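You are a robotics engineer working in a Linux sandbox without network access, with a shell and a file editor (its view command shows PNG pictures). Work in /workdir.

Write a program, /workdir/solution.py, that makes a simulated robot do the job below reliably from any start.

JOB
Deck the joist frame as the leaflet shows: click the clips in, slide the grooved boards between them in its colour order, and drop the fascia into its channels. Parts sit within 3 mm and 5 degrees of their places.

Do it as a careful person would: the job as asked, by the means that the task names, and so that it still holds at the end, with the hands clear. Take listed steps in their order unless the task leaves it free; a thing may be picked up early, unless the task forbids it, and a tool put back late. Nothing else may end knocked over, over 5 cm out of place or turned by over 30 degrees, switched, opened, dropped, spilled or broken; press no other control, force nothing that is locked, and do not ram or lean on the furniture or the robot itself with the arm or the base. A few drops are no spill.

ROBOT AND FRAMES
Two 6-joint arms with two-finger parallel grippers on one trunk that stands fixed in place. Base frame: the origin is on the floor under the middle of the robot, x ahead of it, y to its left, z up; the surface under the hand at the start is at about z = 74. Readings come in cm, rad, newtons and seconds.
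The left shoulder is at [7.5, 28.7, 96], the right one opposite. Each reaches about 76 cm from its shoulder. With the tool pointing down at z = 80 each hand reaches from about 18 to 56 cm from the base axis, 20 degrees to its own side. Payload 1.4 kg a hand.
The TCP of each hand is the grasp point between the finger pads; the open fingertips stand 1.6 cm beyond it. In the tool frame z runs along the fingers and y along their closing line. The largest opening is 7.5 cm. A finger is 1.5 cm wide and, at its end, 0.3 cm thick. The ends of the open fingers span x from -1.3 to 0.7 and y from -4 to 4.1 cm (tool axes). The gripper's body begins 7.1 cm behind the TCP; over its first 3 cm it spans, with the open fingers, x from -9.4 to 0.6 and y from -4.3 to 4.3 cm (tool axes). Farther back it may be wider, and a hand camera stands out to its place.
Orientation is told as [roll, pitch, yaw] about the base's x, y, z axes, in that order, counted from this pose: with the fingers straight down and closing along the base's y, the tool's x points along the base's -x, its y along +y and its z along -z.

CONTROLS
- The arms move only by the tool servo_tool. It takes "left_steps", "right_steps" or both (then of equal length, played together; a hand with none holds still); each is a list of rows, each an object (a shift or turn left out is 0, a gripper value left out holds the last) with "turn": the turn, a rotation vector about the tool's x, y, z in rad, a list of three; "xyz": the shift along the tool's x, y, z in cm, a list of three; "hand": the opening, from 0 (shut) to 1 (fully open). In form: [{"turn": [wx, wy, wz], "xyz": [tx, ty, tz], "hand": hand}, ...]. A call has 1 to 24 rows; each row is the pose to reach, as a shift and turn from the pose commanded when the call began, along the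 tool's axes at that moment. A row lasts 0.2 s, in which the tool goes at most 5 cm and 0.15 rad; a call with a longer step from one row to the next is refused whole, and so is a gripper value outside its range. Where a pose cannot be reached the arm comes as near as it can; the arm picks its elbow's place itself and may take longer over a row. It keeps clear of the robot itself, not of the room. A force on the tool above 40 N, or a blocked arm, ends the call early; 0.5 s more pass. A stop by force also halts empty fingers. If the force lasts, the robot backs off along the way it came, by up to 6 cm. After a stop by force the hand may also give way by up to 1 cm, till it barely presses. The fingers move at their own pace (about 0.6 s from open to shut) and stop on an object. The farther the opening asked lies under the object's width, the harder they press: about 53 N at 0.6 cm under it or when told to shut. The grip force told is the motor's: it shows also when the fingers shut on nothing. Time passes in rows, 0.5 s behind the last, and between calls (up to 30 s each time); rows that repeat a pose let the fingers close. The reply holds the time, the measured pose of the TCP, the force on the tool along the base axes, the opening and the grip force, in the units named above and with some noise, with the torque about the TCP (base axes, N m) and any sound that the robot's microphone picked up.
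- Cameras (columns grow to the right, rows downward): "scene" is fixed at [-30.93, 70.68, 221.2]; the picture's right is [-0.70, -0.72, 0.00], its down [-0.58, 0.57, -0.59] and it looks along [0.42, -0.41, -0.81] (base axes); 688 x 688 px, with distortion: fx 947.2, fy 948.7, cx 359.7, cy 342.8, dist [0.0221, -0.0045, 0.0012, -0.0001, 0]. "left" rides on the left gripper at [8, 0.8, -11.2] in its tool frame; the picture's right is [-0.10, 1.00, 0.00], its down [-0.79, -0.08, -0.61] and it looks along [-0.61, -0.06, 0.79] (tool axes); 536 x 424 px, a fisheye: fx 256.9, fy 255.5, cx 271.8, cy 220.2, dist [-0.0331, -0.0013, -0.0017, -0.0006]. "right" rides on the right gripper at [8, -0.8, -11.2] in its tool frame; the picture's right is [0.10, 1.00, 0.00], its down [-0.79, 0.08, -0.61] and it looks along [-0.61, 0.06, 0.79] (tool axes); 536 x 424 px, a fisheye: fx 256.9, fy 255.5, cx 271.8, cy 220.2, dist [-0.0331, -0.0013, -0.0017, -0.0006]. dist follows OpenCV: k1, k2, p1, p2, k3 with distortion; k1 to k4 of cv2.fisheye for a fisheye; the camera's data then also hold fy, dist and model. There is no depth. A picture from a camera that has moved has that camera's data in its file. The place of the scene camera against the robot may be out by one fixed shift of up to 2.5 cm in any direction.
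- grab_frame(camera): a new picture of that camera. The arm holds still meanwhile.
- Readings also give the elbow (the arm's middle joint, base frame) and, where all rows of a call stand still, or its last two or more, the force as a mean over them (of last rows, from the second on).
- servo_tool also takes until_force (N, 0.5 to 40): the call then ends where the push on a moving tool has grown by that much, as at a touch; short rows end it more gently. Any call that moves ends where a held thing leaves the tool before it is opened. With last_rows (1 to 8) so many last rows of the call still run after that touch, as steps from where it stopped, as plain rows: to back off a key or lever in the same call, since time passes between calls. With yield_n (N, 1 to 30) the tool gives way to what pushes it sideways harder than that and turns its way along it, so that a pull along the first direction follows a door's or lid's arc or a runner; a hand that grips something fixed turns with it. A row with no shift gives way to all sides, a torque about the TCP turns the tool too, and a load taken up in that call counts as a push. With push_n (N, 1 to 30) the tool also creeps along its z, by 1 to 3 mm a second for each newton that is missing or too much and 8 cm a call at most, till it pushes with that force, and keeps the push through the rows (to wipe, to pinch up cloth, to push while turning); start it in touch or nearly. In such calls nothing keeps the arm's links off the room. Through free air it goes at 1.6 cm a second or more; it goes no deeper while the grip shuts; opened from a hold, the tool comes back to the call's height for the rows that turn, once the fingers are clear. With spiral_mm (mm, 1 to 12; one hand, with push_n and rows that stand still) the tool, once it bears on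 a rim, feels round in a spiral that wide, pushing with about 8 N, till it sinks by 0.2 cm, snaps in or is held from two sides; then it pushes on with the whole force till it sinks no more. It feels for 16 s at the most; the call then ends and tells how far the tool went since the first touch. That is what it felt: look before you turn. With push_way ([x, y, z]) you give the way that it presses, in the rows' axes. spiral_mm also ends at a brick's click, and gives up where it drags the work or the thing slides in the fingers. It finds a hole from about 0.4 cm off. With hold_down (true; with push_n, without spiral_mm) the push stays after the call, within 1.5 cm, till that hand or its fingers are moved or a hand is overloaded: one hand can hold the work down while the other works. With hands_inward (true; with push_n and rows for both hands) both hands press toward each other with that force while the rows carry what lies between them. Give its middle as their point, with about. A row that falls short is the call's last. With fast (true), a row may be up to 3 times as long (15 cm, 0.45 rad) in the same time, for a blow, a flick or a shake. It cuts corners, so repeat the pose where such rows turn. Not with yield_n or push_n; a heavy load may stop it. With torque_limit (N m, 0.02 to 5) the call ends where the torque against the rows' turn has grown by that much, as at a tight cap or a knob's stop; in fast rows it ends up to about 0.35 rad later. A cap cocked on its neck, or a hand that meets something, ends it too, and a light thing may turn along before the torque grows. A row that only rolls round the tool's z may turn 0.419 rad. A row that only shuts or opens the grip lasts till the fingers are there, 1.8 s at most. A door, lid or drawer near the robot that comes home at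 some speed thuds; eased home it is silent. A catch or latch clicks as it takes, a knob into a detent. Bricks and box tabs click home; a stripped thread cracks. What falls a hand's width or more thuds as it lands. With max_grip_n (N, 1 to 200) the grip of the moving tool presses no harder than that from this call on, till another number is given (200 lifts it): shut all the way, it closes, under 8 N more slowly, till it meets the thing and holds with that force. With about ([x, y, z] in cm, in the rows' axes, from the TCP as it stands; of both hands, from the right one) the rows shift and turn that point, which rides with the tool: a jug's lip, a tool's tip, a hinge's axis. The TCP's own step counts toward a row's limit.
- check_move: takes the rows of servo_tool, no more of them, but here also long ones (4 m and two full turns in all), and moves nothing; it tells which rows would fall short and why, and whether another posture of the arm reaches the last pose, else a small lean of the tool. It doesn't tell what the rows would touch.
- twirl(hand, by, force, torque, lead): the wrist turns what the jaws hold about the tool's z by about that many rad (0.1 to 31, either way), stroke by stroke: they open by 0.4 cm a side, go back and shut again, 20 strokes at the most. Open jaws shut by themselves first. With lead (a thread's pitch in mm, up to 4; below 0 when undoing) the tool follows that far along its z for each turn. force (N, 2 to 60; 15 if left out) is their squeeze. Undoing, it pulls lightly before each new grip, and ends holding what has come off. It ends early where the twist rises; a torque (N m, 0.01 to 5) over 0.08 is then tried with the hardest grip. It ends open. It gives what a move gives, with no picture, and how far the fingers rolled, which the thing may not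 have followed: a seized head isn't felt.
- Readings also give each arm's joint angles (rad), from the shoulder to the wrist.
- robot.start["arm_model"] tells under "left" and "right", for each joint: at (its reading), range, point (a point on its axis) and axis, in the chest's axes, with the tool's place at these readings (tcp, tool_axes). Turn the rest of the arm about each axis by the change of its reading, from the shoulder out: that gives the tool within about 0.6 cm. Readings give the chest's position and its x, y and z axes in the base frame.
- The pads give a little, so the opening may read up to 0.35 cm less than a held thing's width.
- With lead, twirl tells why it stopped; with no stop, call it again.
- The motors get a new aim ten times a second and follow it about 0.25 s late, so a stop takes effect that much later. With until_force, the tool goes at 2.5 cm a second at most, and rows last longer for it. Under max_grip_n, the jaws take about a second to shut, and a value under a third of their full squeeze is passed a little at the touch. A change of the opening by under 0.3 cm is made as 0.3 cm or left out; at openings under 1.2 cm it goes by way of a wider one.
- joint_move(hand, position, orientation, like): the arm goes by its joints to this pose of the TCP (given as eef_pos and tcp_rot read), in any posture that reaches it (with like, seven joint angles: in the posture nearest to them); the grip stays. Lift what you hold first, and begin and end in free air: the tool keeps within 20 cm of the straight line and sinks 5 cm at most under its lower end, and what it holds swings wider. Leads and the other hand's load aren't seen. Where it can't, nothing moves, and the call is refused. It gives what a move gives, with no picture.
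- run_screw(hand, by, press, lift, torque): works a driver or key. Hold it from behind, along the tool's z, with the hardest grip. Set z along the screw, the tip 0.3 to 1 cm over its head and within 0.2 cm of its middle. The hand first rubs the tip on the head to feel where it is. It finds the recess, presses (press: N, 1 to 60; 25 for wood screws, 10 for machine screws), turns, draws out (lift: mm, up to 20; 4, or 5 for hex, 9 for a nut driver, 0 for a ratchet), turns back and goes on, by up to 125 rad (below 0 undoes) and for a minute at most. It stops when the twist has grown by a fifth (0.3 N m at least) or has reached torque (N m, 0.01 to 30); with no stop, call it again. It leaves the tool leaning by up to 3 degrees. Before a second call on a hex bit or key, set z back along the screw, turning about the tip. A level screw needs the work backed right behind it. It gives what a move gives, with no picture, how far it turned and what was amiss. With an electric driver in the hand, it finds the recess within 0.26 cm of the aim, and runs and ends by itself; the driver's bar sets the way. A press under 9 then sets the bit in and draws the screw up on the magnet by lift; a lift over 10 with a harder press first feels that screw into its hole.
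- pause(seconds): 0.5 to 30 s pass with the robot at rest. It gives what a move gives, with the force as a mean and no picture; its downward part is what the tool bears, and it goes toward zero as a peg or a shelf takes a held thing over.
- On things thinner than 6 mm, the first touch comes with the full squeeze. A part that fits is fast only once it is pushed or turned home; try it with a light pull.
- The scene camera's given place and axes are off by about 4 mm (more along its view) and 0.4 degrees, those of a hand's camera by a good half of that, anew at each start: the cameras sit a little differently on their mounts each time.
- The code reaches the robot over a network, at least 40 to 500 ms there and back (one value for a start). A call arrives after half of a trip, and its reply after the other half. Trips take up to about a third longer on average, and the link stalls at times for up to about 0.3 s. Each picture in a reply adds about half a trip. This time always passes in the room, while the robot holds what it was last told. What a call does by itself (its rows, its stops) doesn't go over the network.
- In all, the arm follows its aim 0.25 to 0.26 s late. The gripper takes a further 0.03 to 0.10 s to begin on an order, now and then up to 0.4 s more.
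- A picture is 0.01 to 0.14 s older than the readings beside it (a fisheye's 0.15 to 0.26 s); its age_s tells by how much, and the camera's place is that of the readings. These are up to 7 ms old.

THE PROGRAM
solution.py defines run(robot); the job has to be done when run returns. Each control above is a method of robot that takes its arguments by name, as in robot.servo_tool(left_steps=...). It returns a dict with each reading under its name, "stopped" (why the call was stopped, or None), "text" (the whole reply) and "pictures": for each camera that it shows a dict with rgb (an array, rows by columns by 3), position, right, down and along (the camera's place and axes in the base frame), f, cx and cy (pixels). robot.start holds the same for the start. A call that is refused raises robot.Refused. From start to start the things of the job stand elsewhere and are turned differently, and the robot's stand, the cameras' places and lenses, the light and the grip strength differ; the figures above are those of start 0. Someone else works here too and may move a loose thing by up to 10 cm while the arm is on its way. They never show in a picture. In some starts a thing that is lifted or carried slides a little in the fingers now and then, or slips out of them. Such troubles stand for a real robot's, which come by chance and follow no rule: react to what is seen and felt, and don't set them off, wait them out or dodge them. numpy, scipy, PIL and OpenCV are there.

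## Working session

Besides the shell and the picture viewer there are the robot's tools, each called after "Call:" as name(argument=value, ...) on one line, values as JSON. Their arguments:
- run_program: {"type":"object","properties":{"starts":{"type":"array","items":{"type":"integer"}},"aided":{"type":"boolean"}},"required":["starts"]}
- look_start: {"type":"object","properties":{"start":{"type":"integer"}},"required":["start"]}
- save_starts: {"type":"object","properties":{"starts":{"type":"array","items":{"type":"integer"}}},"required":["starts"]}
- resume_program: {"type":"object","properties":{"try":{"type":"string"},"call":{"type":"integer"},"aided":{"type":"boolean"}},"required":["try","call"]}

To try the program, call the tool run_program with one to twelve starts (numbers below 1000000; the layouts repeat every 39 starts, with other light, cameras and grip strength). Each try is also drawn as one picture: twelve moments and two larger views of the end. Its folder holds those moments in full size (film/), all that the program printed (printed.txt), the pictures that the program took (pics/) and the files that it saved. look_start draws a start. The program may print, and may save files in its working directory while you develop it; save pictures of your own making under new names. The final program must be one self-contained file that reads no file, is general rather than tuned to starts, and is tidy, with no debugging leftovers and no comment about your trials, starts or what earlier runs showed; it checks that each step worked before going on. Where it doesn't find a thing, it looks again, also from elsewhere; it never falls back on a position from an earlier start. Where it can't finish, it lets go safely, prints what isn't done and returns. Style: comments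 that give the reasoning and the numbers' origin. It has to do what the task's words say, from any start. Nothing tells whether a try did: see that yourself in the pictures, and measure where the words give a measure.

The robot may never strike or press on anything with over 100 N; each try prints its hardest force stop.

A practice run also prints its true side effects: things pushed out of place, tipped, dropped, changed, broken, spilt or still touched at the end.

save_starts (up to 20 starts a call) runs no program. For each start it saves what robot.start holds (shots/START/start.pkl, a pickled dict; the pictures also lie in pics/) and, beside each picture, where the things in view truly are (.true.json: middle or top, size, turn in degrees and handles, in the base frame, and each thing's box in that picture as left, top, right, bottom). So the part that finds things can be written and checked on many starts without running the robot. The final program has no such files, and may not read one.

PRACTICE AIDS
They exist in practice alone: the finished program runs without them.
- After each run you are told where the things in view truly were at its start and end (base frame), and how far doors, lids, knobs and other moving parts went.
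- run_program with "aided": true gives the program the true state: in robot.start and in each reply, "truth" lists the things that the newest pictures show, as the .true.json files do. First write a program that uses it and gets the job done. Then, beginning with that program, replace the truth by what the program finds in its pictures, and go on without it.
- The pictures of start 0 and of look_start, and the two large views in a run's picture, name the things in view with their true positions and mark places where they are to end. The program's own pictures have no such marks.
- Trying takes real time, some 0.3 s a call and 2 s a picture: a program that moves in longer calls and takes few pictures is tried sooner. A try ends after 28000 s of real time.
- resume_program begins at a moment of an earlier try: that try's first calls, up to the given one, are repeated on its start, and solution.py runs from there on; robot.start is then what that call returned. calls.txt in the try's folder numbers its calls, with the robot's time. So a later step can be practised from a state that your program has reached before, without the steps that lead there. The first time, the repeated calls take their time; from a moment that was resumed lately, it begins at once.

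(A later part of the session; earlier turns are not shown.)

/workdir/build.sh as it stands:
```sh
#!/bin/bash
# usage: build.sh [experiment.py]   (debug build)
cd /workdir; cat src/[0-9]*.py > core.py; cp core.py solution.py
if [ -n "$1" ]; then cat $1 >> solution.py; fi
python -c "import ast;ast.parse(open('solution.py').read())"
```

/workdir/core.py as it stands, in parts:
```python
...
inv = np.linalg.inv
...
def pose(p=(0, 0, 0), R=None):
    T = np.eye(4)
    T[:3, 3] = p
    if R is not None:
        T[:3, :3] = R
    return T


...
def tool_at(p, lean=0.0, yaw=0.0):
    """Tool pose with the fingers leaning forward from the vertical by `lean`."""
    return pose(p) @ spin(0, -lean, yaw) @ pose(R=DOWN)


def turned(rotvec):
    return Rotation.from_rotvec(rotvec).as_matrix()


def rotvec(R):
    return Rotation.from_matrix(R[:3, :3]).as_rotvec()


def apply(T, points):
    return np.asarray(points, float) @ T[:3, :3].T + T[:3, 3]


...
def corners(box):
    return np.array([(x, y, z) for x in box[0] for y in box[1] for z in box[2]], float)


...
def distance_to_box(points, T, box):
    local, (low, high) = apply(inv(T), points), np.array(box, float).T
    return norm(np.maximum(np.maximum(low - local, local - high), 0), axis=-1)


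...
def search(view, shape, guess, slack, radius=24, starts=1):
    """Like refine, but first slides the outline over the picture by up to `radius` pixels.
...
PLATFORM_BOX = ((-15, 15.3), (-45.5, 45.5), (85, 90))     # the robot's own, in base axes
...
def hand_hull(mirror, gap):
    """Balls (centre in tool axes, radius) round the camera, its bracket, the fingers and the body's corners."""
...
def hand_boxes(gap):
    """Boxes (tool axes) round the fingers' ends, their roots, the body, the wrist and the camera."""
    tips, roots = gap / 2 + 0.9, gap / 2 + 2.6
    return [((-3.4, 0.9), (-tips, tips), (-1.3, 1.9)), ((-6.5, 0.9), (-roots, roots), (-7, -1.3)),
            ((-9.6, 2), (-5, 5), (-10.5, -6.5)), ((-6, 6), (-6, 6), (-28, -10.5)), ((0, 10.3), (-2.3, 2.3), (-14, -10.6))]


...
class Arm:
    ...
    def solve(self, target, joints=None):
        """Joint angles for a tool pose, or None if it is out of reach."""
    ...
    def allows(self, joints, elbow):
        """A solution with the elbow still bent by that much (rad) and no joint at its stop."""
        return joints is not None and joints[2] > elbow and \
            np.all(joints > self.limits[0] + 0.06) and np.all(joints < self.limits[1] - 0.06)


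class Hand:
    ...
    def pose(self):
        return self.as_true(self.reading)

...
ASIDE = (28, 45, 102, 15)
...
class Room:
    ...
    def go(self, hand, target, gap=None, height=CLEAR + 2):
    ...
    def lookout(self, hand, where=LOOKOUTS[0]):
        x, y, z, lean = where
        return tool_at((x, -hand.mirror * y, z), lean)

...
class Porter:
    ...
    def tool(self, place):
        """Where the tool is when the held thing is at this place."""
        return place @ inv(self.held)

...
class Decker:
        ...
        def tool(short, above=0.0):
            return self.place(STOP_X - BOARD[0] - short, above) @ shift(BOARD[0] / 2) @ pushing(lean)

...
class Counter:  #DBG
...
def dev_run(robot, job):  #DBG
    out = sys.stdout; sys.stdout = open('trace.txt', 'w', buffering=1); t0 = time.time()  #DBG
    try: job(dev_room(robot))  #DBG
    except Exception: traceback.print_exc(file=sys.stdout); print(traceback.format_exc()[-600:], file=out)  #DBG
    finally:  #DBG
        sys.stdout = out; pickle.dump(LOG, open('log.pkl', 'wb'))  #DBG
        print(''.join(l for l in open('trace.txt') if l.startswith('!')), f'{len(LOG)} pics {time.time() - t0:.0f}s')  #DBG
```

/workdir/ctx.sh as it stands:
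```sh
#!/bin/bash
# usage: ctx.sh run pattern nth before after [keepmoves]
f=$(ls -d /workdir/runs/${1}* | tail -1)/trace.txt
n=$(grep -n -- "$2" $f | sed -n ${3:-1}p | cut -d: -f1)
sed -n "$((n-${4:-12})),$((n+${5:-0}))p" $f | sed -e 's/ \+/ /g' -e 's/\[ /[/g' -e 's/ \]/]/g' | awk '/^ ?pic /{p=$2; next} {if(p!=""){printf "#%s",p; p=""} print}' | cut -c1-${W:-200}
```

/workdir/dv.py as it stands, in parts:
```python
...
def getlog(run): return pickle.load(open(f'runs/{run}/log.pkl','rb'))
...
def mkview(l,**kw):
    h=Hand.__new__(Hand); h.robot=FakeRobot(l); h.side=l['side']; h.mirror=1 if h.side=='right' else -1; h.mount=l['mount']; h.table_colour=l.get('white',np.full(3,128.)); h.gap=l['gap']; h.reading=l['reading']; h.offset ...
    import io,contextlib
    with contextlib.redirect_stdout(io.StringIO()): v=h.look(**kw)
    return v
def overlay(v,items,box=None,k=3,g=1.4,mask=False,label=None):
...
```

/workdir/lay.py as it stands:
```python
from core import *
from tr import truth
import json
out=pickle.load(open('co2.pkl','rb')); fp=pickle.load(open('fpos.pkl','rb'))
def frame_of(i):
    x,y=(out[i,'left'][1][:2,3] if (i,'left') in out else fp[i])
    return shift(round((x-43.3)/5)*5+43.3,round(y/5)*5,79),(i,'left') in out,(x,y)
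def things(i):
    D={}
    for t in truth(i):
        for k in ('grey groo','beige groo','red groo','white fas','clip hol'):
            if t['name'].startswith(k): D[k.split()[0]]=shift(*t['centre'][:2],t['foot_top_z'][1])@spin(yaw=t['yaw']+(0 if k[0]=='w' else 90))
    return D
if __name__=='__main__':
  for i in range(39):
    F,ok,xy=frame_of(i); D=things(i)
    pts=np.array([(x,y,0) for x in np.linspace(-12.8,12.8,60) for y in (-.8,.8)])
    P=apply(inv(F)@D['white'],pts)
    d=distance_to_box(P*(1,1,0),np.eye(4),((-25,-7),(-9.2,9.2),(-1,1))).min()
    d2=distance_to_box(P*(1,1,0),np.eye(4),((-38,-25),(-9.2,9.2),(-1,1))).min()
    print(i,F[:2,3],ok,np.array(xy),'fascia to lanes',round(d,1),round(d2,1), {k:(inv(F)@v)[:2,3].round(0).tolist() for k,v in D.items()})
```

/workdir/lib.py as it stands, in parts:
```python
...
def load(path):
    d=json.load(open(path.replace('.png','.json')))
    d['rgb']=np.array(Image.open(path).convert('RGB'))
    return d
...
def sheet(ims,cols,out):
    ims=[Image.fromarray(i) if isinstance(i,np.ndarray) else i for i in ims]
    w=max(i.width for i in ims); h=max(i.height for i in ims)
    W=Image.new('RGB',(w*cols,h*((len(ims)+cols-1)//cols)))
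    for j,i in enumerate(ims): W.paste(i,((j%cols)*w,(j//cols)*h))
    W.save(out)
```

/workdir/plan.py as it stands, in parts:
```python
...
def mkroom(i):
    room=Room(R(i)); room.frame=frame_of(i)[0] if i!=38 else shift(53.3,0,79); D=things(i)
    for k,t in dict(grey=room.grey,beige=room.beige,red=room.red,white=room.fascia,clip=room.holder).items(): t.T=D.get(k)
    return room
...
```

```bash
cd /workdir && cat f3.py; cat w1.py; ls runs/023_start21 | head -30; W=220 ./ctx.sh 023_start21 Setback 3 14 22
```

```text
from dv import *
import sys
def one(run,i,held_lean,slot,F,box=None,k=5):
    l=getlog(run)[i]; v=mkview(l); cam=l['pose']@l['mount']
    held=inv(clip_grasp(np.eye(4),held_lean)); g=inv(l['mount'])@held
    for _ in range(3):
        fit=refine(v,silhouette(v,g,CLIP_PARTS),g,(0.15,0.03,0.15,0.5,2,0.5),(4,3,2,2)); g=fit.T
    sil=silhouette(v,g,CLIP_PARTS); free=v.free.copy()
    v.cover(apply(g,corners(CLIP_BOX)),2)
    ff=search(v,frame_shape(),inv(cam)@F,(1,1,1,3,3,3)); v.free=free
    print(i,fit.share,ff.share,show(inv(ff.T@shift(*slot))@g))
    c=v.project(apply(g,(0,0,-0.5)))
    return overlay(v,[(sil,g),(frame_shape(),ff.T)],(c[0]-65,c[1]-45,c[0]+65,c[1]+45),k,g=1.5,label=i)
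if __name__=='__main__':
    F=shift(58.3,-4.85,79)
    sheet([one('023_start11',i,40,(5,-3.2),F) for i in (42,43,44,45)],2,'v/a.png')
from dv import *
import sys
def wv(run,idx,cols=2,k=1.6,box=(20,0,516,400),out='v/a.png'):
    L=getlog(run); ims=[]
    for i in idx:
        l=L[i]; v=mkview(l); items=[]
        if 'blocks' in l:
            v.blocks=l['blocks']; items=[(box_outline(l['size'],l['held']),l['held'])]
        ims.append(overlay(v,items,box,k,label=i))
    sheet(ims,cols,out)
if __name__=='__main__': wv(sys.argv[1],[int(a) for a in sys.argv[2:]])
calls.txt
ck_115.8.pkl
ck_157.7.pkl
ck_188.8.pkl
ck_219.4.pkl
ck_246.2.pkl
ck_282.9.pkl
ck_343.8.pkl
ck_79.0.pkl
film
film.png
log.pkl
pics
printed.txt
solution.py
trace.txt
#111 frame 0.95/61 offset [0.35 -0.25 -0.47] twist [2.25 0.77 -1.11]
 fascia 0.88/155 like 0.79
 at [34.08 -28.74 81.5] [0. 0. -59.98] twist [2.25 0.77 -1.11] moved [1.74 -0.01 -1.03] [-0.45 3.19 0.01]
 r t=669.7 n=5 at [34.21 -28.86 81.18] lag [-0. -0.19 0.02] F [-0.3 -0.2 0.9] gap 3.61/0 
 grasp off [0. 0.05 -0.02] [0.35 0.26 -0.64]
 r t=671.6 n=3 at [34.16 -28.85 81.08] lag [-0.05 -0.18 -0.08] F [-0.9 0.7 0.9] gap 1.56/55 
 r t=673.1 n=4 at [33.94 -28.95 83.45] lag [-0.27 -0.28 -0.71] F [1.3 -0.2 -3.8] gap 1.56/55 
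 r t=677.4 n=18 at [35.44 -17.22 91.01] lag [-0.24 -0.3 -0.67] F [-4.8 -2.6 -3.4] gap 1.54/55 
 r t=681.7 n=18 at [37.46 -5.41 89.79] lag [0.04 -0.52 -0.39] F [-0.5 -1. -1.6] gap 1.54/56 
POST 0.123 apart 4.1 [-14. 15. 21.] lean 35 yaw 0
 l t=689.5 n=15 at [34.28 9.96 100.16] lag [-0.05 0.01 0.16] F [-0.3 1.3 -1.1] gap 1.54/0 
#112 frame 0.94/50 offset [0.32 -0. -0.43] twist [0.24 1.12 0.32]
Setback: the frame does not show.
! 689.5 681.7 the frame does not show
 r t=691.5 n=5 at [37.53 -5.36 92.15] lag [0.11 -0.47 -1.03] F [4.5 3.1 -1.2] gap 1.54/55 
 l t=695.4 n=15 at [28. 44.85 102.05] lag [-0. -0.15 0.05] F [-0.9 -1. -0.4] gap 1.54/0 
 r t=697.5 n=7 at [33.27 -5.22 83.67] lag [-0.05 -0.33 -0.51] F [0.6 -0.1 -1.7] gap 1.54/55 
 r t=698.8 n=3 at [33.48 -4.77 82.56] lag [0.11 -0.21 -0.13] F [0.4 0.5 0.4] gap 1.54/55 
 r t=699.9 n=2 at [33.54 -4.67 82.35] lag [0.32 0.01 0.04] F [0.4 -0.8 1.8] gap 1.54/56 
 r t=702.0 n=7 at [33.69 -4.45 81.72] lag [0.47 0.23 1.38] F [-1.1 -1.4 9.2] gap 1.54/55 
 put [0.44 -0.36 0.54] [-0.69 -0.92 -0.24]
 r t=703.9 n=3 at [33.7 -4.5 81.84] lag [0.48 0.18 1.5] F [0.1 -0.1 -0.3] gap 3.63/0 
 r t=706.0 n=7 at [33.22 -4.98 84.47] lag [0. -0.3 -0.87] F [0. -0.5 0.2] gap 3.63/0 
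 l t=708.5 n=9 at [30.8 27.04 101.94] lag [-0.2 0.04 -0.06] F [0.4 0.7 -0.1] gap 1.54/0 
 l t=710.6 n=3 at [30.87 27.01 101.93] lag [-0.13 0.01 -0.07] F [-0.3 0.4 0.1] gap 7.46/0 
 r t=715.5 n=21 at [31.04 -26.96 101.44] lag [0.04 0.04 -0.56] F [-0.3 -0.3 -0.8] gap 3.63/0 
 r t=717.2 n=3 at [31.05 -27.05 101.51] lag [0.05 -0.05 -0.49] F [0.1 -0.2 -0.2] gap 7.5/0 
#114 frame 0.96/114 offset [0.41 0.03 -0.39] twist [0.1 1.23 0.33]
 frame 0.99/121 offset [0.28 -0.05 -0.31] twist [0.7 1.13 -0.72]
 review fascia [1. 1.]
 review clip holder [1. 1.]
FETCH fascia left 3 (0.0, 180) (0.0, 180)
 r t=721.2 n=9 at [27.63 -45.18 101.79] lag [-0.37 -0.18 -0.21] F [-1.3 1.1 -0.5] gap 7.5/0 
```

```bash
cd /workdir && cat > q1.py <<'E'
from dv import *
L=getlog('023_start21'); ims=[]
for i in (112,115):
    l=L[i]; v=mkview(l); ims.append(overlay(v,[],(20,0,516,424),1.5,label=i))
sheet(ims,2,'v/a.png')
E
python q1.py
```

```text
(no output)
```

View /workdir/v/a.png

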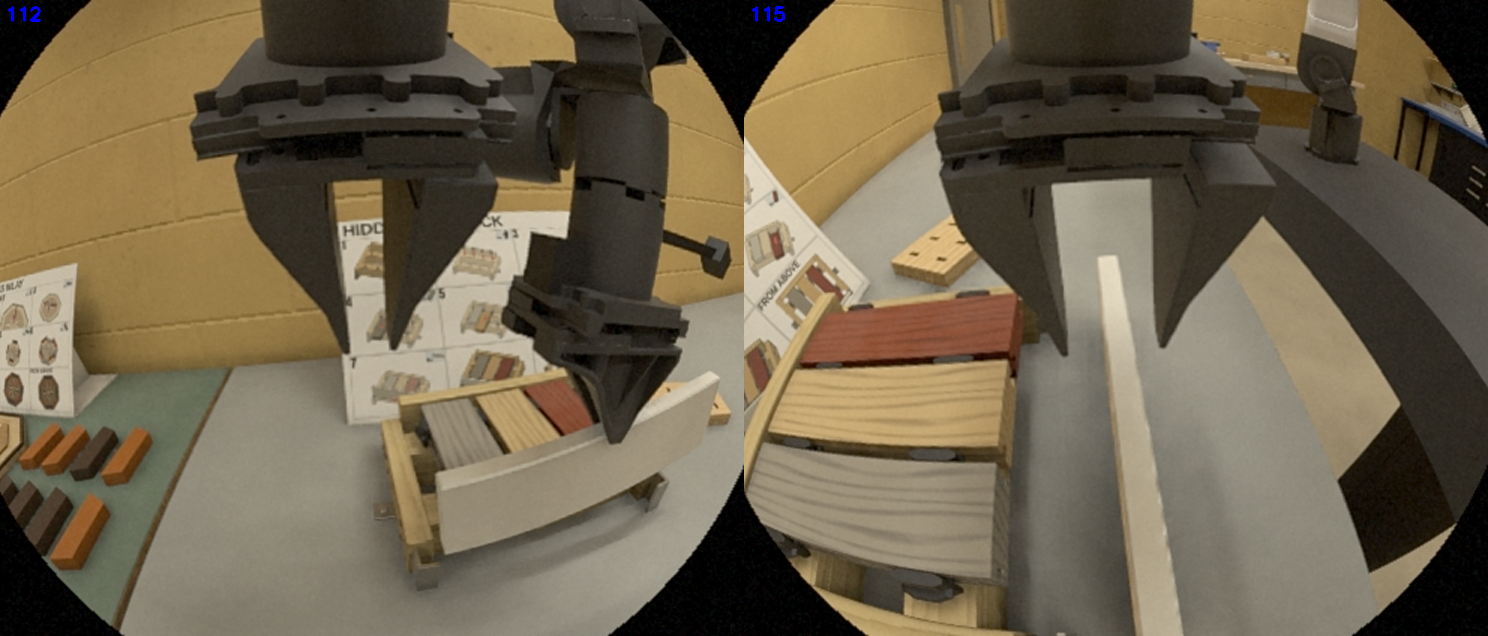

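```bash
cd /workdir && cat > x9.py <<'E'
def job(room):
    L,R=room.hands
    room.go(L,room.lookout(L,ASIDE)); room.go(R,room.lookout(R))
    out=[]
    h=R
    for y,lean,yaw,z in itertools.product((-45,-35,-20,-8,2,10,18,26),(0,20,40),(-80,-40,0,40,80),(76,90)):
        Ts=[tool_at((x,y,z),lean,yaw) for x in np.arange(36,11,-1.2)]
        qs=[]; q=None
        for T in Ts:
            q=h.arm.solve(T,q); qs.append(q)
            if not h.arm.allows(q,0.3): qs[-1]=None; q=None
        ok=[k for k,q in enumerate(qs) if q is not None]
        if not ok: continue
        k0=ok[0]; k1=k0
        while k1+1<len(qs) and qs[k1+1] is not None: k1+=1
        Ts=Ts[k0:k1+1]; qs=qs[k0:k1+1]
        rows=[{'xyz':(inv(h.aim)@T)[:3,3].tolist(),'turn':rotvec(inv(h.aim)@T).tolist()} for T in Ts]
        try: r=h.robot.check_move(right_steps=rows)['text']
        except Exception as e: r='EXC '+str(e)
        out.append((y,lean,yaw,z,Ts,qs,r))
    pickle.dump(out,open('probe.pkl','wb'))
    print('!',len(out))
def run(robot): dev_run(robot,job)
E
./build.sh x9.py; cat runs/023_start21/printed.txt | tail -20
```

```text
! 14.7 27.8 the clip holder is not where it was
! rim
! rim
! rim
! rim
! rim
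! rim
! 466.6 452.9 what the left hand held has slipped out
! 689.5 681.7 the frame does not show
! 725.9 721.2 the fascia is not where it was
! 744.8 740.0 the fascia is not where it was
! 763.1 758.3 the fascia is not where it was
! ['the fascia']
 122 pics 779s
```

Call:
run_program(starts=[15], aided=true)

```text
start 15: the program ran to its end; ended at 26 s after 185 calls; force stops 0; side effects: none; picture: runs/025_start15/film.png
truly, at the start (base frame, cm): grey grooved board middle [52.3, 16.8, 75.2], turned -98.0 degrees; beige grooved board middle [52.1, 29.4, 75.2], turned -89.0 degrees; red grooved board middle [25.5, 16.5, 75.2], turned -30.0 degrees; white fascia board middle [20.8, -22.6, 77.7], turned -100.0 degrees; black deck clip middle [33.5, -28.6, 76.6], turned -63.0 degrees; black deck clip middle [35.3, -31.9, 76.6], turned -63.0 degrees; black deck clip middle [37.0, -35.3, 76.6], turned -63.0 degrees; black deck clip middle [38.7, -38.7, 76.6], turned -63.0 degrees; black deck clip middle [38.0, -26.3, 76.6], turned -63.0 degrees; black deck clip middle [39.7, -29.7, 76.6], turned -63.0 degrees; black deck clip middle [41.5, -33.1, 76.6], turned -63.0 degrees; black deck clip middle [43.2, -36.4, 76.6], turned -63.0 degrees; clip holder middle [38.4, -32.5, 75.0], turned -63.0 degrees; deck leaflet middle [66.4, -14.4, 87.3], turned -98.0 degrees; folded blue t-shirt middle [34.7, -70.2, 77.1], turned -89.0 degrees
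truly, at the end (base frame, cm): grey grooved board middle [52.3, 16.8, 75.2], turned -98.0 degrees; beige grooved board middle [52.1, 29.4, 75.2], turned -89.0 degrees; red grooved board middle [25.5, 16.5, 75.2], turned -30.0 degrees; white fascia board middle [20.8, -22.6, 77.7], turned -100.0 degrees; black deck clip middle [33.5, -28.6, 76.6], turned -63.0 degrees; black deck clip middle [35.3, -31.9, 76.6], turned -63.0 degrees; black deck clip middle [37.0, -35.3, 76.6], turned -63.0 degrees; black deck clip middle [38.7, -38.7, 76.6], turned -63.0 degrees; black deck clip middle [38.0, -26.3, 76.6], turned -63.0 degrees; black deck clip middle [39.7, -29.7, 76.6], turned -63.0 degrees; black deck clip middle [41.5, -33.1, 76.6], turned -63.0 degrees; black deck clip middle [43.2, -36.4, 76.6], turned -63.0 degrees; clip holder middle [38.4, -32.5, 75.0], turned -63.0 degrees; orange border piece middle [37.2, 43.9, 75.1], turned -1.0 degrees; brown border piece middle [37.2, 50.5, 75.1], turned 1.0 degrees; brown border piece middle [37.2, 57.1, 75.1], turned 1.0 degrees
! 183
 0 pics 61s
```

```bash
cd /workdir && cat > q2.py <<'E'
from plan import *
import re,collections
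P=pickle.load(open('runs/025_start15/probe.pkl','rb'))
room=mkroom(15); A=room.right.arm
print(A.pivots, A.tool[:3,3])
def pts(q):
    T=np.eye(4); out=[]
    for axis,pivot,R in zip(A.axes,A.pivots,turned(A.axes*(q-A.home)[:,None])):
        out.append(apply(T,pivot)); T=T@pose(pivot-R@pivot,R)
    return np.array(out)
C=collections.Counter()
for y,lean,yaw,z,Ts,qs,r in P:
    m=re.search(r'\(row (\d+): ([^;]*);',r)
    if not m: C['ok' if 'every' in r else r[:50]]+=1; continue
    k=int(m[1])-1; C[m[2]]+=1
    if 'body' in m[2] or 'meet' in m[2]:
        T=Ts[k]; p=pts(qs[k]); balls=hand_hull(1,7.5); c=apply(T,balls[:,:3]); d=distance_to_box(c,np.eye(4),PLATFORM_BOX)-balls[:,3]
        db=min(distance_to_box(apply(T,corners(b)),np.eye(4),PLATFORM_BOX).min() for b in hand_boxes(7.5))
        print(y,lean,yaw,z,'row',k,'x',round(T[0,3],1),'elbow',p[2].round(),'wrist',p[4].round(),'hull',d.min().round(1),d.argmin(),'box',round(db,1),m[2][15:])
print(C)
E
python q2.py
```

```text
[[  5.99 -30.01  91.9 ]
 [  7.99 -30.15  95.99]
 [  9.22 -30.24 122.36]
 [ 34.37 -32.01 123.03]
 [ 38.35 -32.29 115.65]
 [ 34.43 -32.   112.1 ]] [ 30.11 -31.96  98.98]
-45 0 -80 76 row 19 x 13.2 elbow [  9. -37. 122.] wrist [ 15. -53.  93.] hull -2.0 0 box 0.0 eet the robot's body
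-45 0 -40 76 row 17 x 15.6 elbow [ 11. -37. 121.] wrist [ 21. -51.  93.] hull -2.0 0 box 0.0 eet the robot's body
-45 0 0 76 row 16 x 16.8 elbow [ 12. -36. 122.] wrist [ 24. -48.  93.] hull -1.8 0 box 0.0 eet the robot's body
-45 0 40 76 row 13 x 20.4 elbow [ 13. -35. 122.] wrist [ 27. -44.  93.] hull 1.9 1 box 0.0 eet the robot's body
-45 0 80 76 row 12 x 21.6 elbow [ 12. -34. 122.] wrist [ 26. -43.  93.] hull 2.6 13 box 1.2 eet the robot's body
-45 20 -80 76 row 12 x 21.6 elbow [ 10. -34. 122.] wrist [ 24. -46.  94.] hull 1.5 0 box 0.4 eet the robot's body
-45 20 -80 90 row 18 x 14.4 elbow [  0. -20. 119.] wrist [ 16. -47. 108.] hull 0.5 2 box 0.1 eet the robot's body
-45 20 -40 76 row 7 x 27.6 elbow [ 13. -35. 121.] wrist [ 29. -46.  94.] hull 0.3 0 box 0.0 eet the robot's body
-45 20 0 76 row 14 x 19.2 elbow [  9. -34. 122.] wrist [ 20. -48.  94.] hull -1.5 0 box 0.0 eet the robot's body
-45 20 40 76 row 12 x 21.6 elbow [ 11. -36. 122.] wrist [ 23. -49.  93.] hull 3.0 13 box 0.0 eet the robot's body
-45 40 -80 76 row 11 x 22.8 elbow [ 11. -33. 122.] wrist [ 25. -39.  93.] hull 2.1 7 box 1.2 eet the robot's body
-45 40 -80 90 row 17 x 15.6 elbow [ -7. -18. 113.] wrist [ 17. -40. 108.] hull 0.4 3 box 0.4 eet the robot's body
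-45 40 -40 76 row 6 x 28.8 elbow [ 13. -34. 122.] wrist [ 26. -42.  94.] hull 3.5 0 box 3.6 eet the robot's body
-45 40 -40 90 row 12 x 21.6 elbow [ -5. -19. 116.] wrist [ 18. -42. 108.] hull 1.8 0 box 1.5 eet the robot's body
-45 40 0 76 row 12 x 21.6 elbow [  9. -35. 122.] wrist [ 16. -48.  93.] hull 0.6 1 box 0.0 eet the robot's body
-45 40 40 76 row 11 x 22.8 elbow [ 12. -40. 121.] wrist [ 19. -53.  91.] hull 3.6 13 box 2.0 eet the robot's body
-35 0 -80 76 row 12 x 21.6 elbow [ 12. -33. 122.] wrist [ 26. -41.  93.] hull 2.1 0 box 0.0 eet the robot's body
-35 0 -80 90 row 17 x 15.6 elbow [ -2. -23. 119.] wrist [ 19. -42. 107.] hull -0.2 2 box 0.0 eet the robot's body
-35 0 -40 76 row 13 x 20.4 elbow [ 12. -33. 122.] wrist [ 27. -39.  93.] hull -2.0 0 box 0.0 eet the robot's body
-35 0 -40 90 row 15 x 18.0 elbow [ -0. -27. 121.] wrist [ 25. -40. 107.] hull 0.0 2 box 0.0 eet the robot's body
-35 0 0 76 row 14 x 19.2 elbow [ 12. -32. 122.] wrist [ 27. -36.  93.] hull -2.0 0 box 0.0 eet the robot's body
-35 0 0 90 row 17 x 15.6 elbow [ -3. -27. 120.] wrist [ 24. -36. 107.] hull 0.1 2 box 0.0 eet the robot's body
-35 0 40 76 row 13 x 20.4 elbow [ 12. -31. 122.] wrist [ 28. -33.  93.] hull -2.0 0 box 0.0 eet the robot's body
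-35 0 40 90 row 16 x 16.8 elbow [ -4. -28. 119.] wrist [ 24. -33. 107.] hull -0.2 9 box 0.0 eet the robot's body
-35 0 80 76 row 12 x 21.6 elbow [ 10. -30. 122.] wrist [ 26. -31.  93.] hull 2.6 13 box 0.0 eet the robot's body
-35 0 80 90 row 15 x 18.0 elbow [ -6. -29. 118.] wrist [ 23. -31. 107.] hull -0.2 9 box 0.0 eet the robot's body
-35 20 -80 76 row 12 x 21.6 elbow [  8. -31. 122.] wrist [ 25. -34.  94.] hull 1.5 0 box 0.4 eet the robot's body
-35 20 -80 90 row 15 x 18.0 elbow [ -7. -26. 117.] wrist [ 21. -35. 108.] hull -0.2 2 box 0.0 eet the robot's body
-35 20 -40 76 row 7 x 27.6 elbow [ 12. -31. 122.] wrist [ 30. -35.  94.] hull 0.3 0 box 0.0 eet the robot's body
-35 20 -40 90 row 12 x 21.6 elbow [ -6. -27. 118.] wrist [ 24. -35. 108.] hull 2.9 3 box 1.5 eet the robot's body
-35 20 0 76 row 5 x 30.0 elbow [ 13. -32. 122.] wrist [ 32. -36.  94.] hull 0.3 0 box 0.2 eet the robot's body
-35 20 0 90 row 13 x 20.4 elbow [ -7. -25. 117.] wrist [ 22. -36. 108.] hull 4.2 3 box 3.9 eet the robot's body
-35 20 40 76 row 9 x 25.2 elbow [ 11. -32. 122.] wrist [ 28. -37.  94.] hull -1.1 0 box 0.0 eet the robot's body
-35 20 40 90 row 15 x 18.0 elbow [ -6. -23. 117.] wrist [ 20. -38. 108.] hull 0.4 9 box 0.0 eet the robot's body
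-35 20 80 76 row 12 x 21.6 elbow [ 10. -32. 122.] wrist [ 25. -38.  93.] hull 1.5 14 box 0.4 eet the robot's body
-35 20 80 90 row 15 x 18.0 elbow [ -3. -25. 119.] wrist [ 21. -38. 107.] hull -0.2 9 box 0.0 eet the robot's body
-35 40 -80 76 row 11 x 22.8 elbow [ 12. -29. 122.] wrist [ 25. -27.  92.] hull 1.8 7 box 1.2 eet the robot's body
-35 40 -80 90 row 14 x 19.2 elbow [ -6. -32. 118.] wrist [ 22. -27. 106.] hull 0.1 2 box 0.0 eet the robot's body
-35 40 -40 76 row 6 x 28.8 elbow [ 12. -30. 122.] wrist [ 27. -30.  94.] hull 3.5 0 box 3.6 eet the robot's body
-35 40 -40 90 row 10 x 24.0 elbow [-11. -30. 115.] wrist [ 22. -30. 108.] hull 1.8 0 box 1.5 eet the robot's body
-35 40 0 76 row 4 x 31.2 elbow [ 13. -32. 122.] wrist [ 27. -36.  94.] hull 3.4 0 box 3.6 eet the robot's body
-35 40 0 90 row 9 x 25.2 elbow [ -9. -24. 115.] wrist [ 21. -36. 108.] hull 1.8 0 box 1.5 eet the robot's body
-35 40 40 76 row 8 x 26.4 elbow [ 11. -33. 122.] wrist [ 24. -42.  92.] hull 1.9 1 box 2.7 eet the robot's body
-35 40 40 90 row 15 x 18.0 elbow [ -1. -20. 118.] wrist [ 15. -43. 105.] hull 0.4 10 box 0.1 eet the robot's body
-20 0 -80 76 row 12 x 21.6 elbow [ 11. -28. 122.] wrist [ 26. -23.  93.] hull 2.1 0 box 0.0 eet the robot's body
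-20 0 -80 90 row 16 x 16.8 elbow [ -5. -35. 118.] wrist [ 21. -23. 107.] hull -0.2 2 box 0.0 eet the robot's body
-20 0 -40 76 row 13 x 20.4 elbow [ 12. -27. 122.] wrist [ 27. -21.  93.] hull -2.0 0 box 0.0 eet the robot's body
-20 0 -40 90 row 18 x 14.4 elbow [ -3. -36. 119.] wrist [ 21. -21. 107.] hull -0.2 2 box 0.0 eet the robot's body
-20 0 0 76 row 15 x 18.0 elbow [ 12. -26. 122.] wrist [ 26. -18.  93.] hull -2.0 0 box 0.0 eet the robot's body
-20 0 0 90 row 20 x 12.0 elbow [ -1. -37. 119.] wrist [ 19. -17. 107.] hull -0.2 2 box 0.0 eet the robot's body
-20 0 40 76 row 13 x 20.4 elbow [ 13. -25. 122.] wrist [ 27. -15.  93.] hull -2.0 0 box 0.0 eet the robot's body
-20 0 40 90 row 16 x 16.8 elbow [  2. -33. 121.] wrist [ 23. -15. 107.] hull -0.2 9 box 0.0 eet the robot's body
-20 0 80 76 row 12 x 21.6 elbow [ 12. -24. 122.] wrist [ 25. -13.  93.] hull 2.6 13 box 0.0 eet the robot's body
-20 0 80 90 row 20 x 12.0 elbow [  2. -38. 120.] wrist [ 14. -12. 107.] hull -0.2 9 box 0.0 eet the robot's body
-20 20 -40 76 row 7 x 27.6 elbow [ 13. -26. 122.] wrist [ 30. -17.  94.] hull 0.3 0 box 0.0 eet the robot's body
-20 20 -40 90 row 18 x 14.4 elbow [ -0. -40. 119.] wrist [ 15. -16. 107.] hull -0.2 2 box 0.0 eet the robot's body
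-20 20 0 76 row 5 x 30.0 elbow [ 14. -26. 121.] wrist [ 32. -18.  94.] hull 0.3 0 box 0.2 eet the robot's body
-20 20 0 90 row 19 x 13.2 elbow [ -1. -43. 116.] wrist [ 14. -17. 108.] hull -0.2 2 box 0.0 eet the robot's body
-20 20 40 76 row 8 x 26.4 elbow [ 12. -27. 122.] wrist [ 29. -19.  94.] hull 0.0 0 box 0.0 eet the robot's body
-20 20 40 90 row 12 x 21.6 elbow [ -3. -35. 119.] wrist [ 24. -19. 108.] hull 2.9 10 box 1.5 eet the robot's body
-20 20 80 76 row 12 x 21.6 elbow [  9. -28. 122.] wrist [ 25. -20.  94.] hull 1.5 14 box 0.4 eet the robot's body
-20 20 80 90 row 19 x 13.2 elbow [ -4. -43. 115.] wrist [ 15. -19. 108.] hull -0.2 9 box 0.0 eet the robot's body
-20 40 -40 76 row 6 x 28.8 elbow [ 13. -24. 121.] wrist [ 26. -13.  92.] hull 3.5 0 box 3.6 eet the robot's body
-20 40 0 76 row 4 x 31.2 elbow [ 13. -26. 122.] wrist [ 27. -18.  94.] hull 3.4 0 box 3.6 eet the robot's body
-20 40 0 90 row 18 x 14.4 elbow [  4. -46. 116.] wrist [  8. -16. 106.] hull -0.2 2 box 0.0 eet the robot's body
-20 40 40 76 row 7 x 27.6 elbow [ 12. -28. 122.] wrist [ 25. -24.  94.] hull 2.9 1 box 3.5 eet the robot's body
-20 40 40 90 row 10 x 24.0 elbow [ -9. -36. 115.] wrist [ 21. -23. 108.] hull 1.8 0 box 1.5 eet the robot's body
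-20 40 80 76 row 11 x 22.8 elbow [ 11. -29. 122.] wrist [ 25. -27.  93.] hull 1.8 14 box 1.2 eet the robot's body
-20 40 80 90 row 19 x 13.2 elbow [-13. -39. 108.] wrist [ 15. -26. 107.] hull -0.2 9 box 0.0 eet the robot's body
-8 0 -40 76 row 13 x 20.4 elbow [ 14. -22. 121.] wrist [26. -8. 93.] hull -2.0 0 box 0.0 eet the robot's body
-8 0 0 76 row 16 x 16.8 elbow [ 13. -20. 120.] wrist [23. -5. 93.] hull -2.0 0 box 0.0 eet the robot's body
-8 0 40 76 row 13 x 20.4 elbow [ 14. -18. 119.] wrist [26. -2. 93.] hull -2.0 0 box 0.0 eet the robot's body
-8 0 80 76 row 12 x 21.6 elbow [ 14. -18. 119.] wrist [24. -0. 93.] hull 2.6 13 box 0.0 eet the robot's body
-8 20 -40 76 row 7 x 27.6 elbow [ 15. -20. 119.] wrist [29. -4. 93.] hull 0.3 0 box 0.0 eet the robot's body
-8 20 0 76 row 5 x 30.0 elbow [ 16. -21. 120.] wrist [31. -5. 94.] hull 0.3 0 box 0.2 eet the robot's body
-8 20 40 76 row 8 x 26.4 elbow [ 14. -22. 121.] wrist [28. -6. 94.] hull 0.0 0 box 0.0 eet the robot's body
-8 20 80 76 row 12 x 21.6 elbow [ 12. -22. 121.] wrist [24. -7. 94.] hull 1.5 14 box 0.4 eet the robot's body
-8 40 -40 76 row 6 x 28.8 elbow [ 15. -16. 118.] wrist [25.  0. 91.] hull 3.5 0 box 3.6 eet the robot's body
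-8 40 0 76 row 4 x 31.2 elbow [ 14. -20. 120.] wrist [26. -5. 93.] hull 3.4 0 box 3.6 eet the robot's body
-8 40 40 76 row 7 x 27.6 elbow [ 13. -22. 121.] wrist [ 24. -10.  94.] hull 2.9 1 box 3.5 eet the robot's body
-8 40 80 76 row 11 x 22.8 elbow [ 12. -24. 121.] wrist [ 24. -13.  94.] hull 1.8 14 box 1.2 eet the robot's body
2 0 -40 76 row 13 x 20.4 elbow [ 15. -16. 118.] wrist [26.  3. 93.] hull -2.0 0 box 0.0 eet the robot's body
2 0 0 76 row 16 x 16.8 elbow [ 13. -14. 118.] wrist [23.  6. 93.] hull -2.0 0 box 0.0 eet the robot's body
2 0 40 76 row 13 x 20.4 elbow [ 15. -13. 116.] wrist [26.  8. 93.] hull -2.0 0 box 0.0 eet the robot's body
2 0 80 76 row 12 x 21.6 elbow [ 14. -12. 115.] wrist [24. 10. 93.] hull 2.6 13 box 0.0 eet the robot's body
2 20 -40 76 row 7 x 27.6 elbow [ 16. -14. 116.] wrist [28.  6. 93.] hull 0.3 0 box 0.0 eet the robot's body
2 20 0 76 row 5 x 30.0 elbow [ 17. -15. 117.] wrist [31.  5. 94.] hull 0.3 0 box 0.2 eet the robot's body
2 20 40 76 row 8 x 26.4 elbow [ 15. -16. 118.] wrist [27.  4. 94.] hull 0.0 0 box 0.0 eet the robot's body
2 20 80 76 row 12 x 21.6 elbow [ 13. -17. 119.] wrist [23.  4. 94.] hull 1.5 14 box 0.4 eet the robot's body
2 40 -40 76 row 6 x 28.8 elbow [ 15. -10. 114.] wrist [25. 10. 91.] hull 3.5 0 box 3.6 eet the robot's body
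2 40 0 76 row 4 x 31.2 elbow [ 14. -15. 117.] wrist [26.  5. 93.] hull 3.4 0 box 3.6 eet the robot's body
2 40 0 90 row 19 x 13.2 elbow [  6. -22. 122.] wrist [  6.   6. 106.] hull -0.2 2 box 0.0 eet the robot's body
2 40 40 76 row 7 x 27.6 elbow [ 13. -17. 119.] wrist [24. -0. 94.] hull 2.9 1 box 3.5 eet the robot's body
2 40 80 76 row 11 x 22.8 elbow [ 13. -19. 120.] wrist [23. -3. 94.] hull 1.8 14 box 1.2 eet the robot's body
10 0 -40 76 row 13 x 20.4 elbow [ 15. -11. 115.] wrist [25. 11. 93.] hull -2.0 0 box 0.0 eet the robot's body
10 0 0 76 row 17 x 15.6 elbow [ 13. -10. 114.] wrist [21. 14. 93.] hull -2.0 0 box 0.0 eet the robot's body
10 0 40 76 row 11 x 20.4 elbow [ 15.  -8. 111.] wrist [25. 16. 93.] hull -2.0 0 box 0.0 eet the robot's body
10 0 80 76 row 11 x 21.6 elbow [ 14.  -7. 110.] wrist [24. 18. 93.] hull 2.6 13 box 0.0 eet the robot's body
10 20 -40 76 row 7 x 27.6 elbow [ 17.  -9. 111.] wrist [28. 15. 93.] hull 0.3 0 box 0.0 eet the robot's body
10 20 0 76 row 5 x 30.0 elbow [ 17. -10. 113.] wrist [30. 13. 94.] hull 0.3 0 box 0.2 eet the robot's body
10 20 40 76 row 8 x 26.4 elbow [ 15. -12. 115.] wrist [27. 12. 94.] hull 0.0 0 box 0.0 eet the robot's body
10 20 80 76 row 12 x 21.6 elbow [ 13. -12. 116.] wrist [23. 12. 94.] hull 1.5 14 box 0.4 eet the robot's body
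10 40 -40 76 row 6 x 28.8 elbow [ 15.  -6. 107.] wrist [25. 18. 91.] hull 3.5 0 box 3.6 eet the robot's body
10 40 0 76 row 4 x 31.2 elbow [ 15. -10. 114.] wrist [25. 13. 93.] hull 3.4 0 box 3.6 eet the robot's body
10 40 40 76 row 7 x 27.6 elbow [ 13. -13. 117.] wrist [23.  8. 94.] hull 2.9 1 box 3.5 eet the robot's body
10 40 80 76 row 11 x 22.8 elbow [ 13. -15. 118.] wrist [23.  6. 94.] hull 1.8 14 box 1.2 eet the robot's body
18 0 -40 76 row 8 x 20.4 elbow [ 15.  -7. 109.] wrist [25. 19. 93.] hull -2.0 0 box 0.0 eet the robot's body
18 0 0 76 row 6 x 16.8 elbow [ 14.  -5. 107.] wrist [22. 22. 93.] hull -2.0 0 box 0.0 eet the robot's body
18 0 40 76 row 0 x 18.0 elbow [ 14.  -3. 101.] wrist [23. 25. 93.] hull -2.0 0 box 0.0 eet the robot's body
18 0 80 76 row 0 x 15.6 elbow [ 11.  -2. 100.] wrist [17. 26. 93.] hull -2.0 0 box 0.0 eet the robot's body
18 20 -40 76 row 0 x 25.2 elbow [ 16.  -4. 101.] wrist [25. 23. 93.] hull -1.5 0 box 0.0 eet the robot's body
18 20 0 76 row 4 x 28.8 elbow [ 17.  -6. 105.] wrist [29. 22. 94.] hull -0.9 0 box 0.0 eet the robot's body
18 20 40 76 row 8 x 26.4 elbow [ 15.  -7. 109.] wrist [27. 20. 94.] hull 0.0 0 box 0.0 eet the robot's body
18 20 80 76 row 11 x 22.8 elbow [ 14.  -7. 111.] wrist [24. 20. 94.] hull 2.5 14 box 1.2 eet the robot's body
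18 40 0 76 row 4 x 31.2 elbow [ 15.  -6. 108.] wrist [25. 22. 93.] hull 3.4 0 box 3.6 eet the robot's body
18 40 0 90 row 16 x 16.8 elbow [  8.  -8. 113.] wrist [ 10.  22. 106.] hull 0.6 3 box 0.4 eet the other arm
18 40 40 76 row 7 x 27.6 elbow [ 14.  -9. 113.] wrist [23. 16. 94.] hull 2.9 1 box 3.5 eet the robot's body
18 40 80 76 row 11 x 22.8 elbow [ 13. -11. 115.] wrist [23. 14. 94.] hull 1.8 14 box 1.2 eet the robot's body
26 20 40 76 row 0 x 12.0 elbow [  8.  -2. 100.] wrist [11. 29. 94.] hull -1.5 0 box 0.0 eet the robot's body
26 20 80 76 row 0 x 18.0 elbow [ 12.  -3. 101.] wrist [19. 28. 94.] hull -0.9 15 box 0.0 eet the robot's body
26 40 40 76 row 7 x 27.6 elbow [ 14.  -5. 107.] wrist [23. 24. 94.] hull 2.9 1 box 3.5 eet the robot's body
26 40 40 90 row 12 x 18.0 elbow [  9.  -8. 112.] wrist [ 13.  25. 108.] hull 0.4 10 box 0.1 eet the other arm
26 40 80 76 row 11 x 22.8 elbow [ 13.  -7. 110.] wrist [22. 22. 94.] hull 1.8 14 box 1.2 eet the robot's body
26 40 80 90 row 14 x 16.8 elbow [ 10. -10. 115.] wrist [ 16.  22. 108.] hull -0.2 9 box 0.0 eet the other arm
Counter({"the arm would meet the robot's body": 121, 'ok': 59, 'the arm would meet the other arm': 3})
```

```bash
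cd /workdir && cat > q2.py <<'E'
from plan import *
import re,collections
P=pickle.load(open('runs/025_start15/probe.pkl','rb'))
def ev(extra):
    balls=np.vstack([hand_hull(1,7.5),extra]); res=collections.defaultdict(list)
    for y,lean,yaw,z,Ts,qs,r in P:
        m=re.search(r'\(row (\d+): ([^;]*);',r)
        cl=[(distance_to_box(apply(T,balls[:,:3]),np.eye(4),PLATFORM_BOX)-balls[:,3]).min() for T in Ts]
        if m and 'body' in m[2] and int(m[1])>1:
            k=int(m[1])-1; res[lean,yaw,z].append(round(cl[k],1))
    print({k:float(max(v)) for k,v in sorted(res.items())})
ev([(0,3,-11,4),(0,-3,-11,4),(0,0,-21,4.5)])
ev([(0,3,-11,4),(0,-3,-11,4),(0,0,-17,4.5),(0,0,-22,5)])
E
python q2.py
```

```text
{(0, -80, 76): -0.7, (0, -80, 90): -0.2, (0, -40, 76): -2.0, (0, -40, 90): 0.0, (0, 0, 76): -2.0, (0, 0, 90): 0.1, (0, 40, 76): -0.8, (0, 40, 90): -0.2, (0, 80, 76): -0.7, (0, 80, 90): -0.2, (20, -80, 76): -1.3, (20, -80, 90): 0.5, (20, -40, 76): 0.3, (20, -40, 90): 2.9, (20, 0, 76): 0.3, (20, 0, 90): 4.2, (20, 40, 76): 0.0, (20, 40, 90): 2.9, (20, 80, 76): -0.1, (20, 80, 90): -0.2, (40, -80, 76): -0.6, (40, -80, 90): 0.4, (40, -40, 76): -0.7, (40, -40, 90): 1.8, (40, 0, 76): -1.3, (40, 0, 90): 1.8, (40, 40, 76): -1.6, (40, 40, 90): 1.8, (40, 80, 76): -0.6, (40, 80, 90): -0.2}
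{(0, -80, 76): -0.7, (0, -80, 90): -0.2, (0, -40, 76): -2.0, (0, -40, 90): 0.0, (0, 0, 76): -2.0, (0, 0, 90): 0.1, (0, 40, 76): -0.8, (0, 40, 90): -0.2, (0, 80, 76): -0.7, (0, 80, 90): -0.2, (20, -80, 76): -1.3, (20, -80, 90): 0.5, (20, -40, 76): 0.3, (20, -40, 90): 2.9, (20, 0, 76): 0.3, (20, 0, 90): 4.2, (20, 40, 76): 0.0, (20, 40, 90): 2.9, (20, 80, 76): -0.1, (20, 80, 90): -0.2, (40, -80, 76): -0.6, (40, -80, 90): 0.4, (40, -40, 76): -1.1, (40, -40, 90): 1.8, (40, 0, 76): -1.6, (40, 0, 90): 1.8, (40, 40, 76): -1.8, (40, 40, 90): 1.8, (40, 80, 76): -0.6, (40, 80, 90): -0.2}
```

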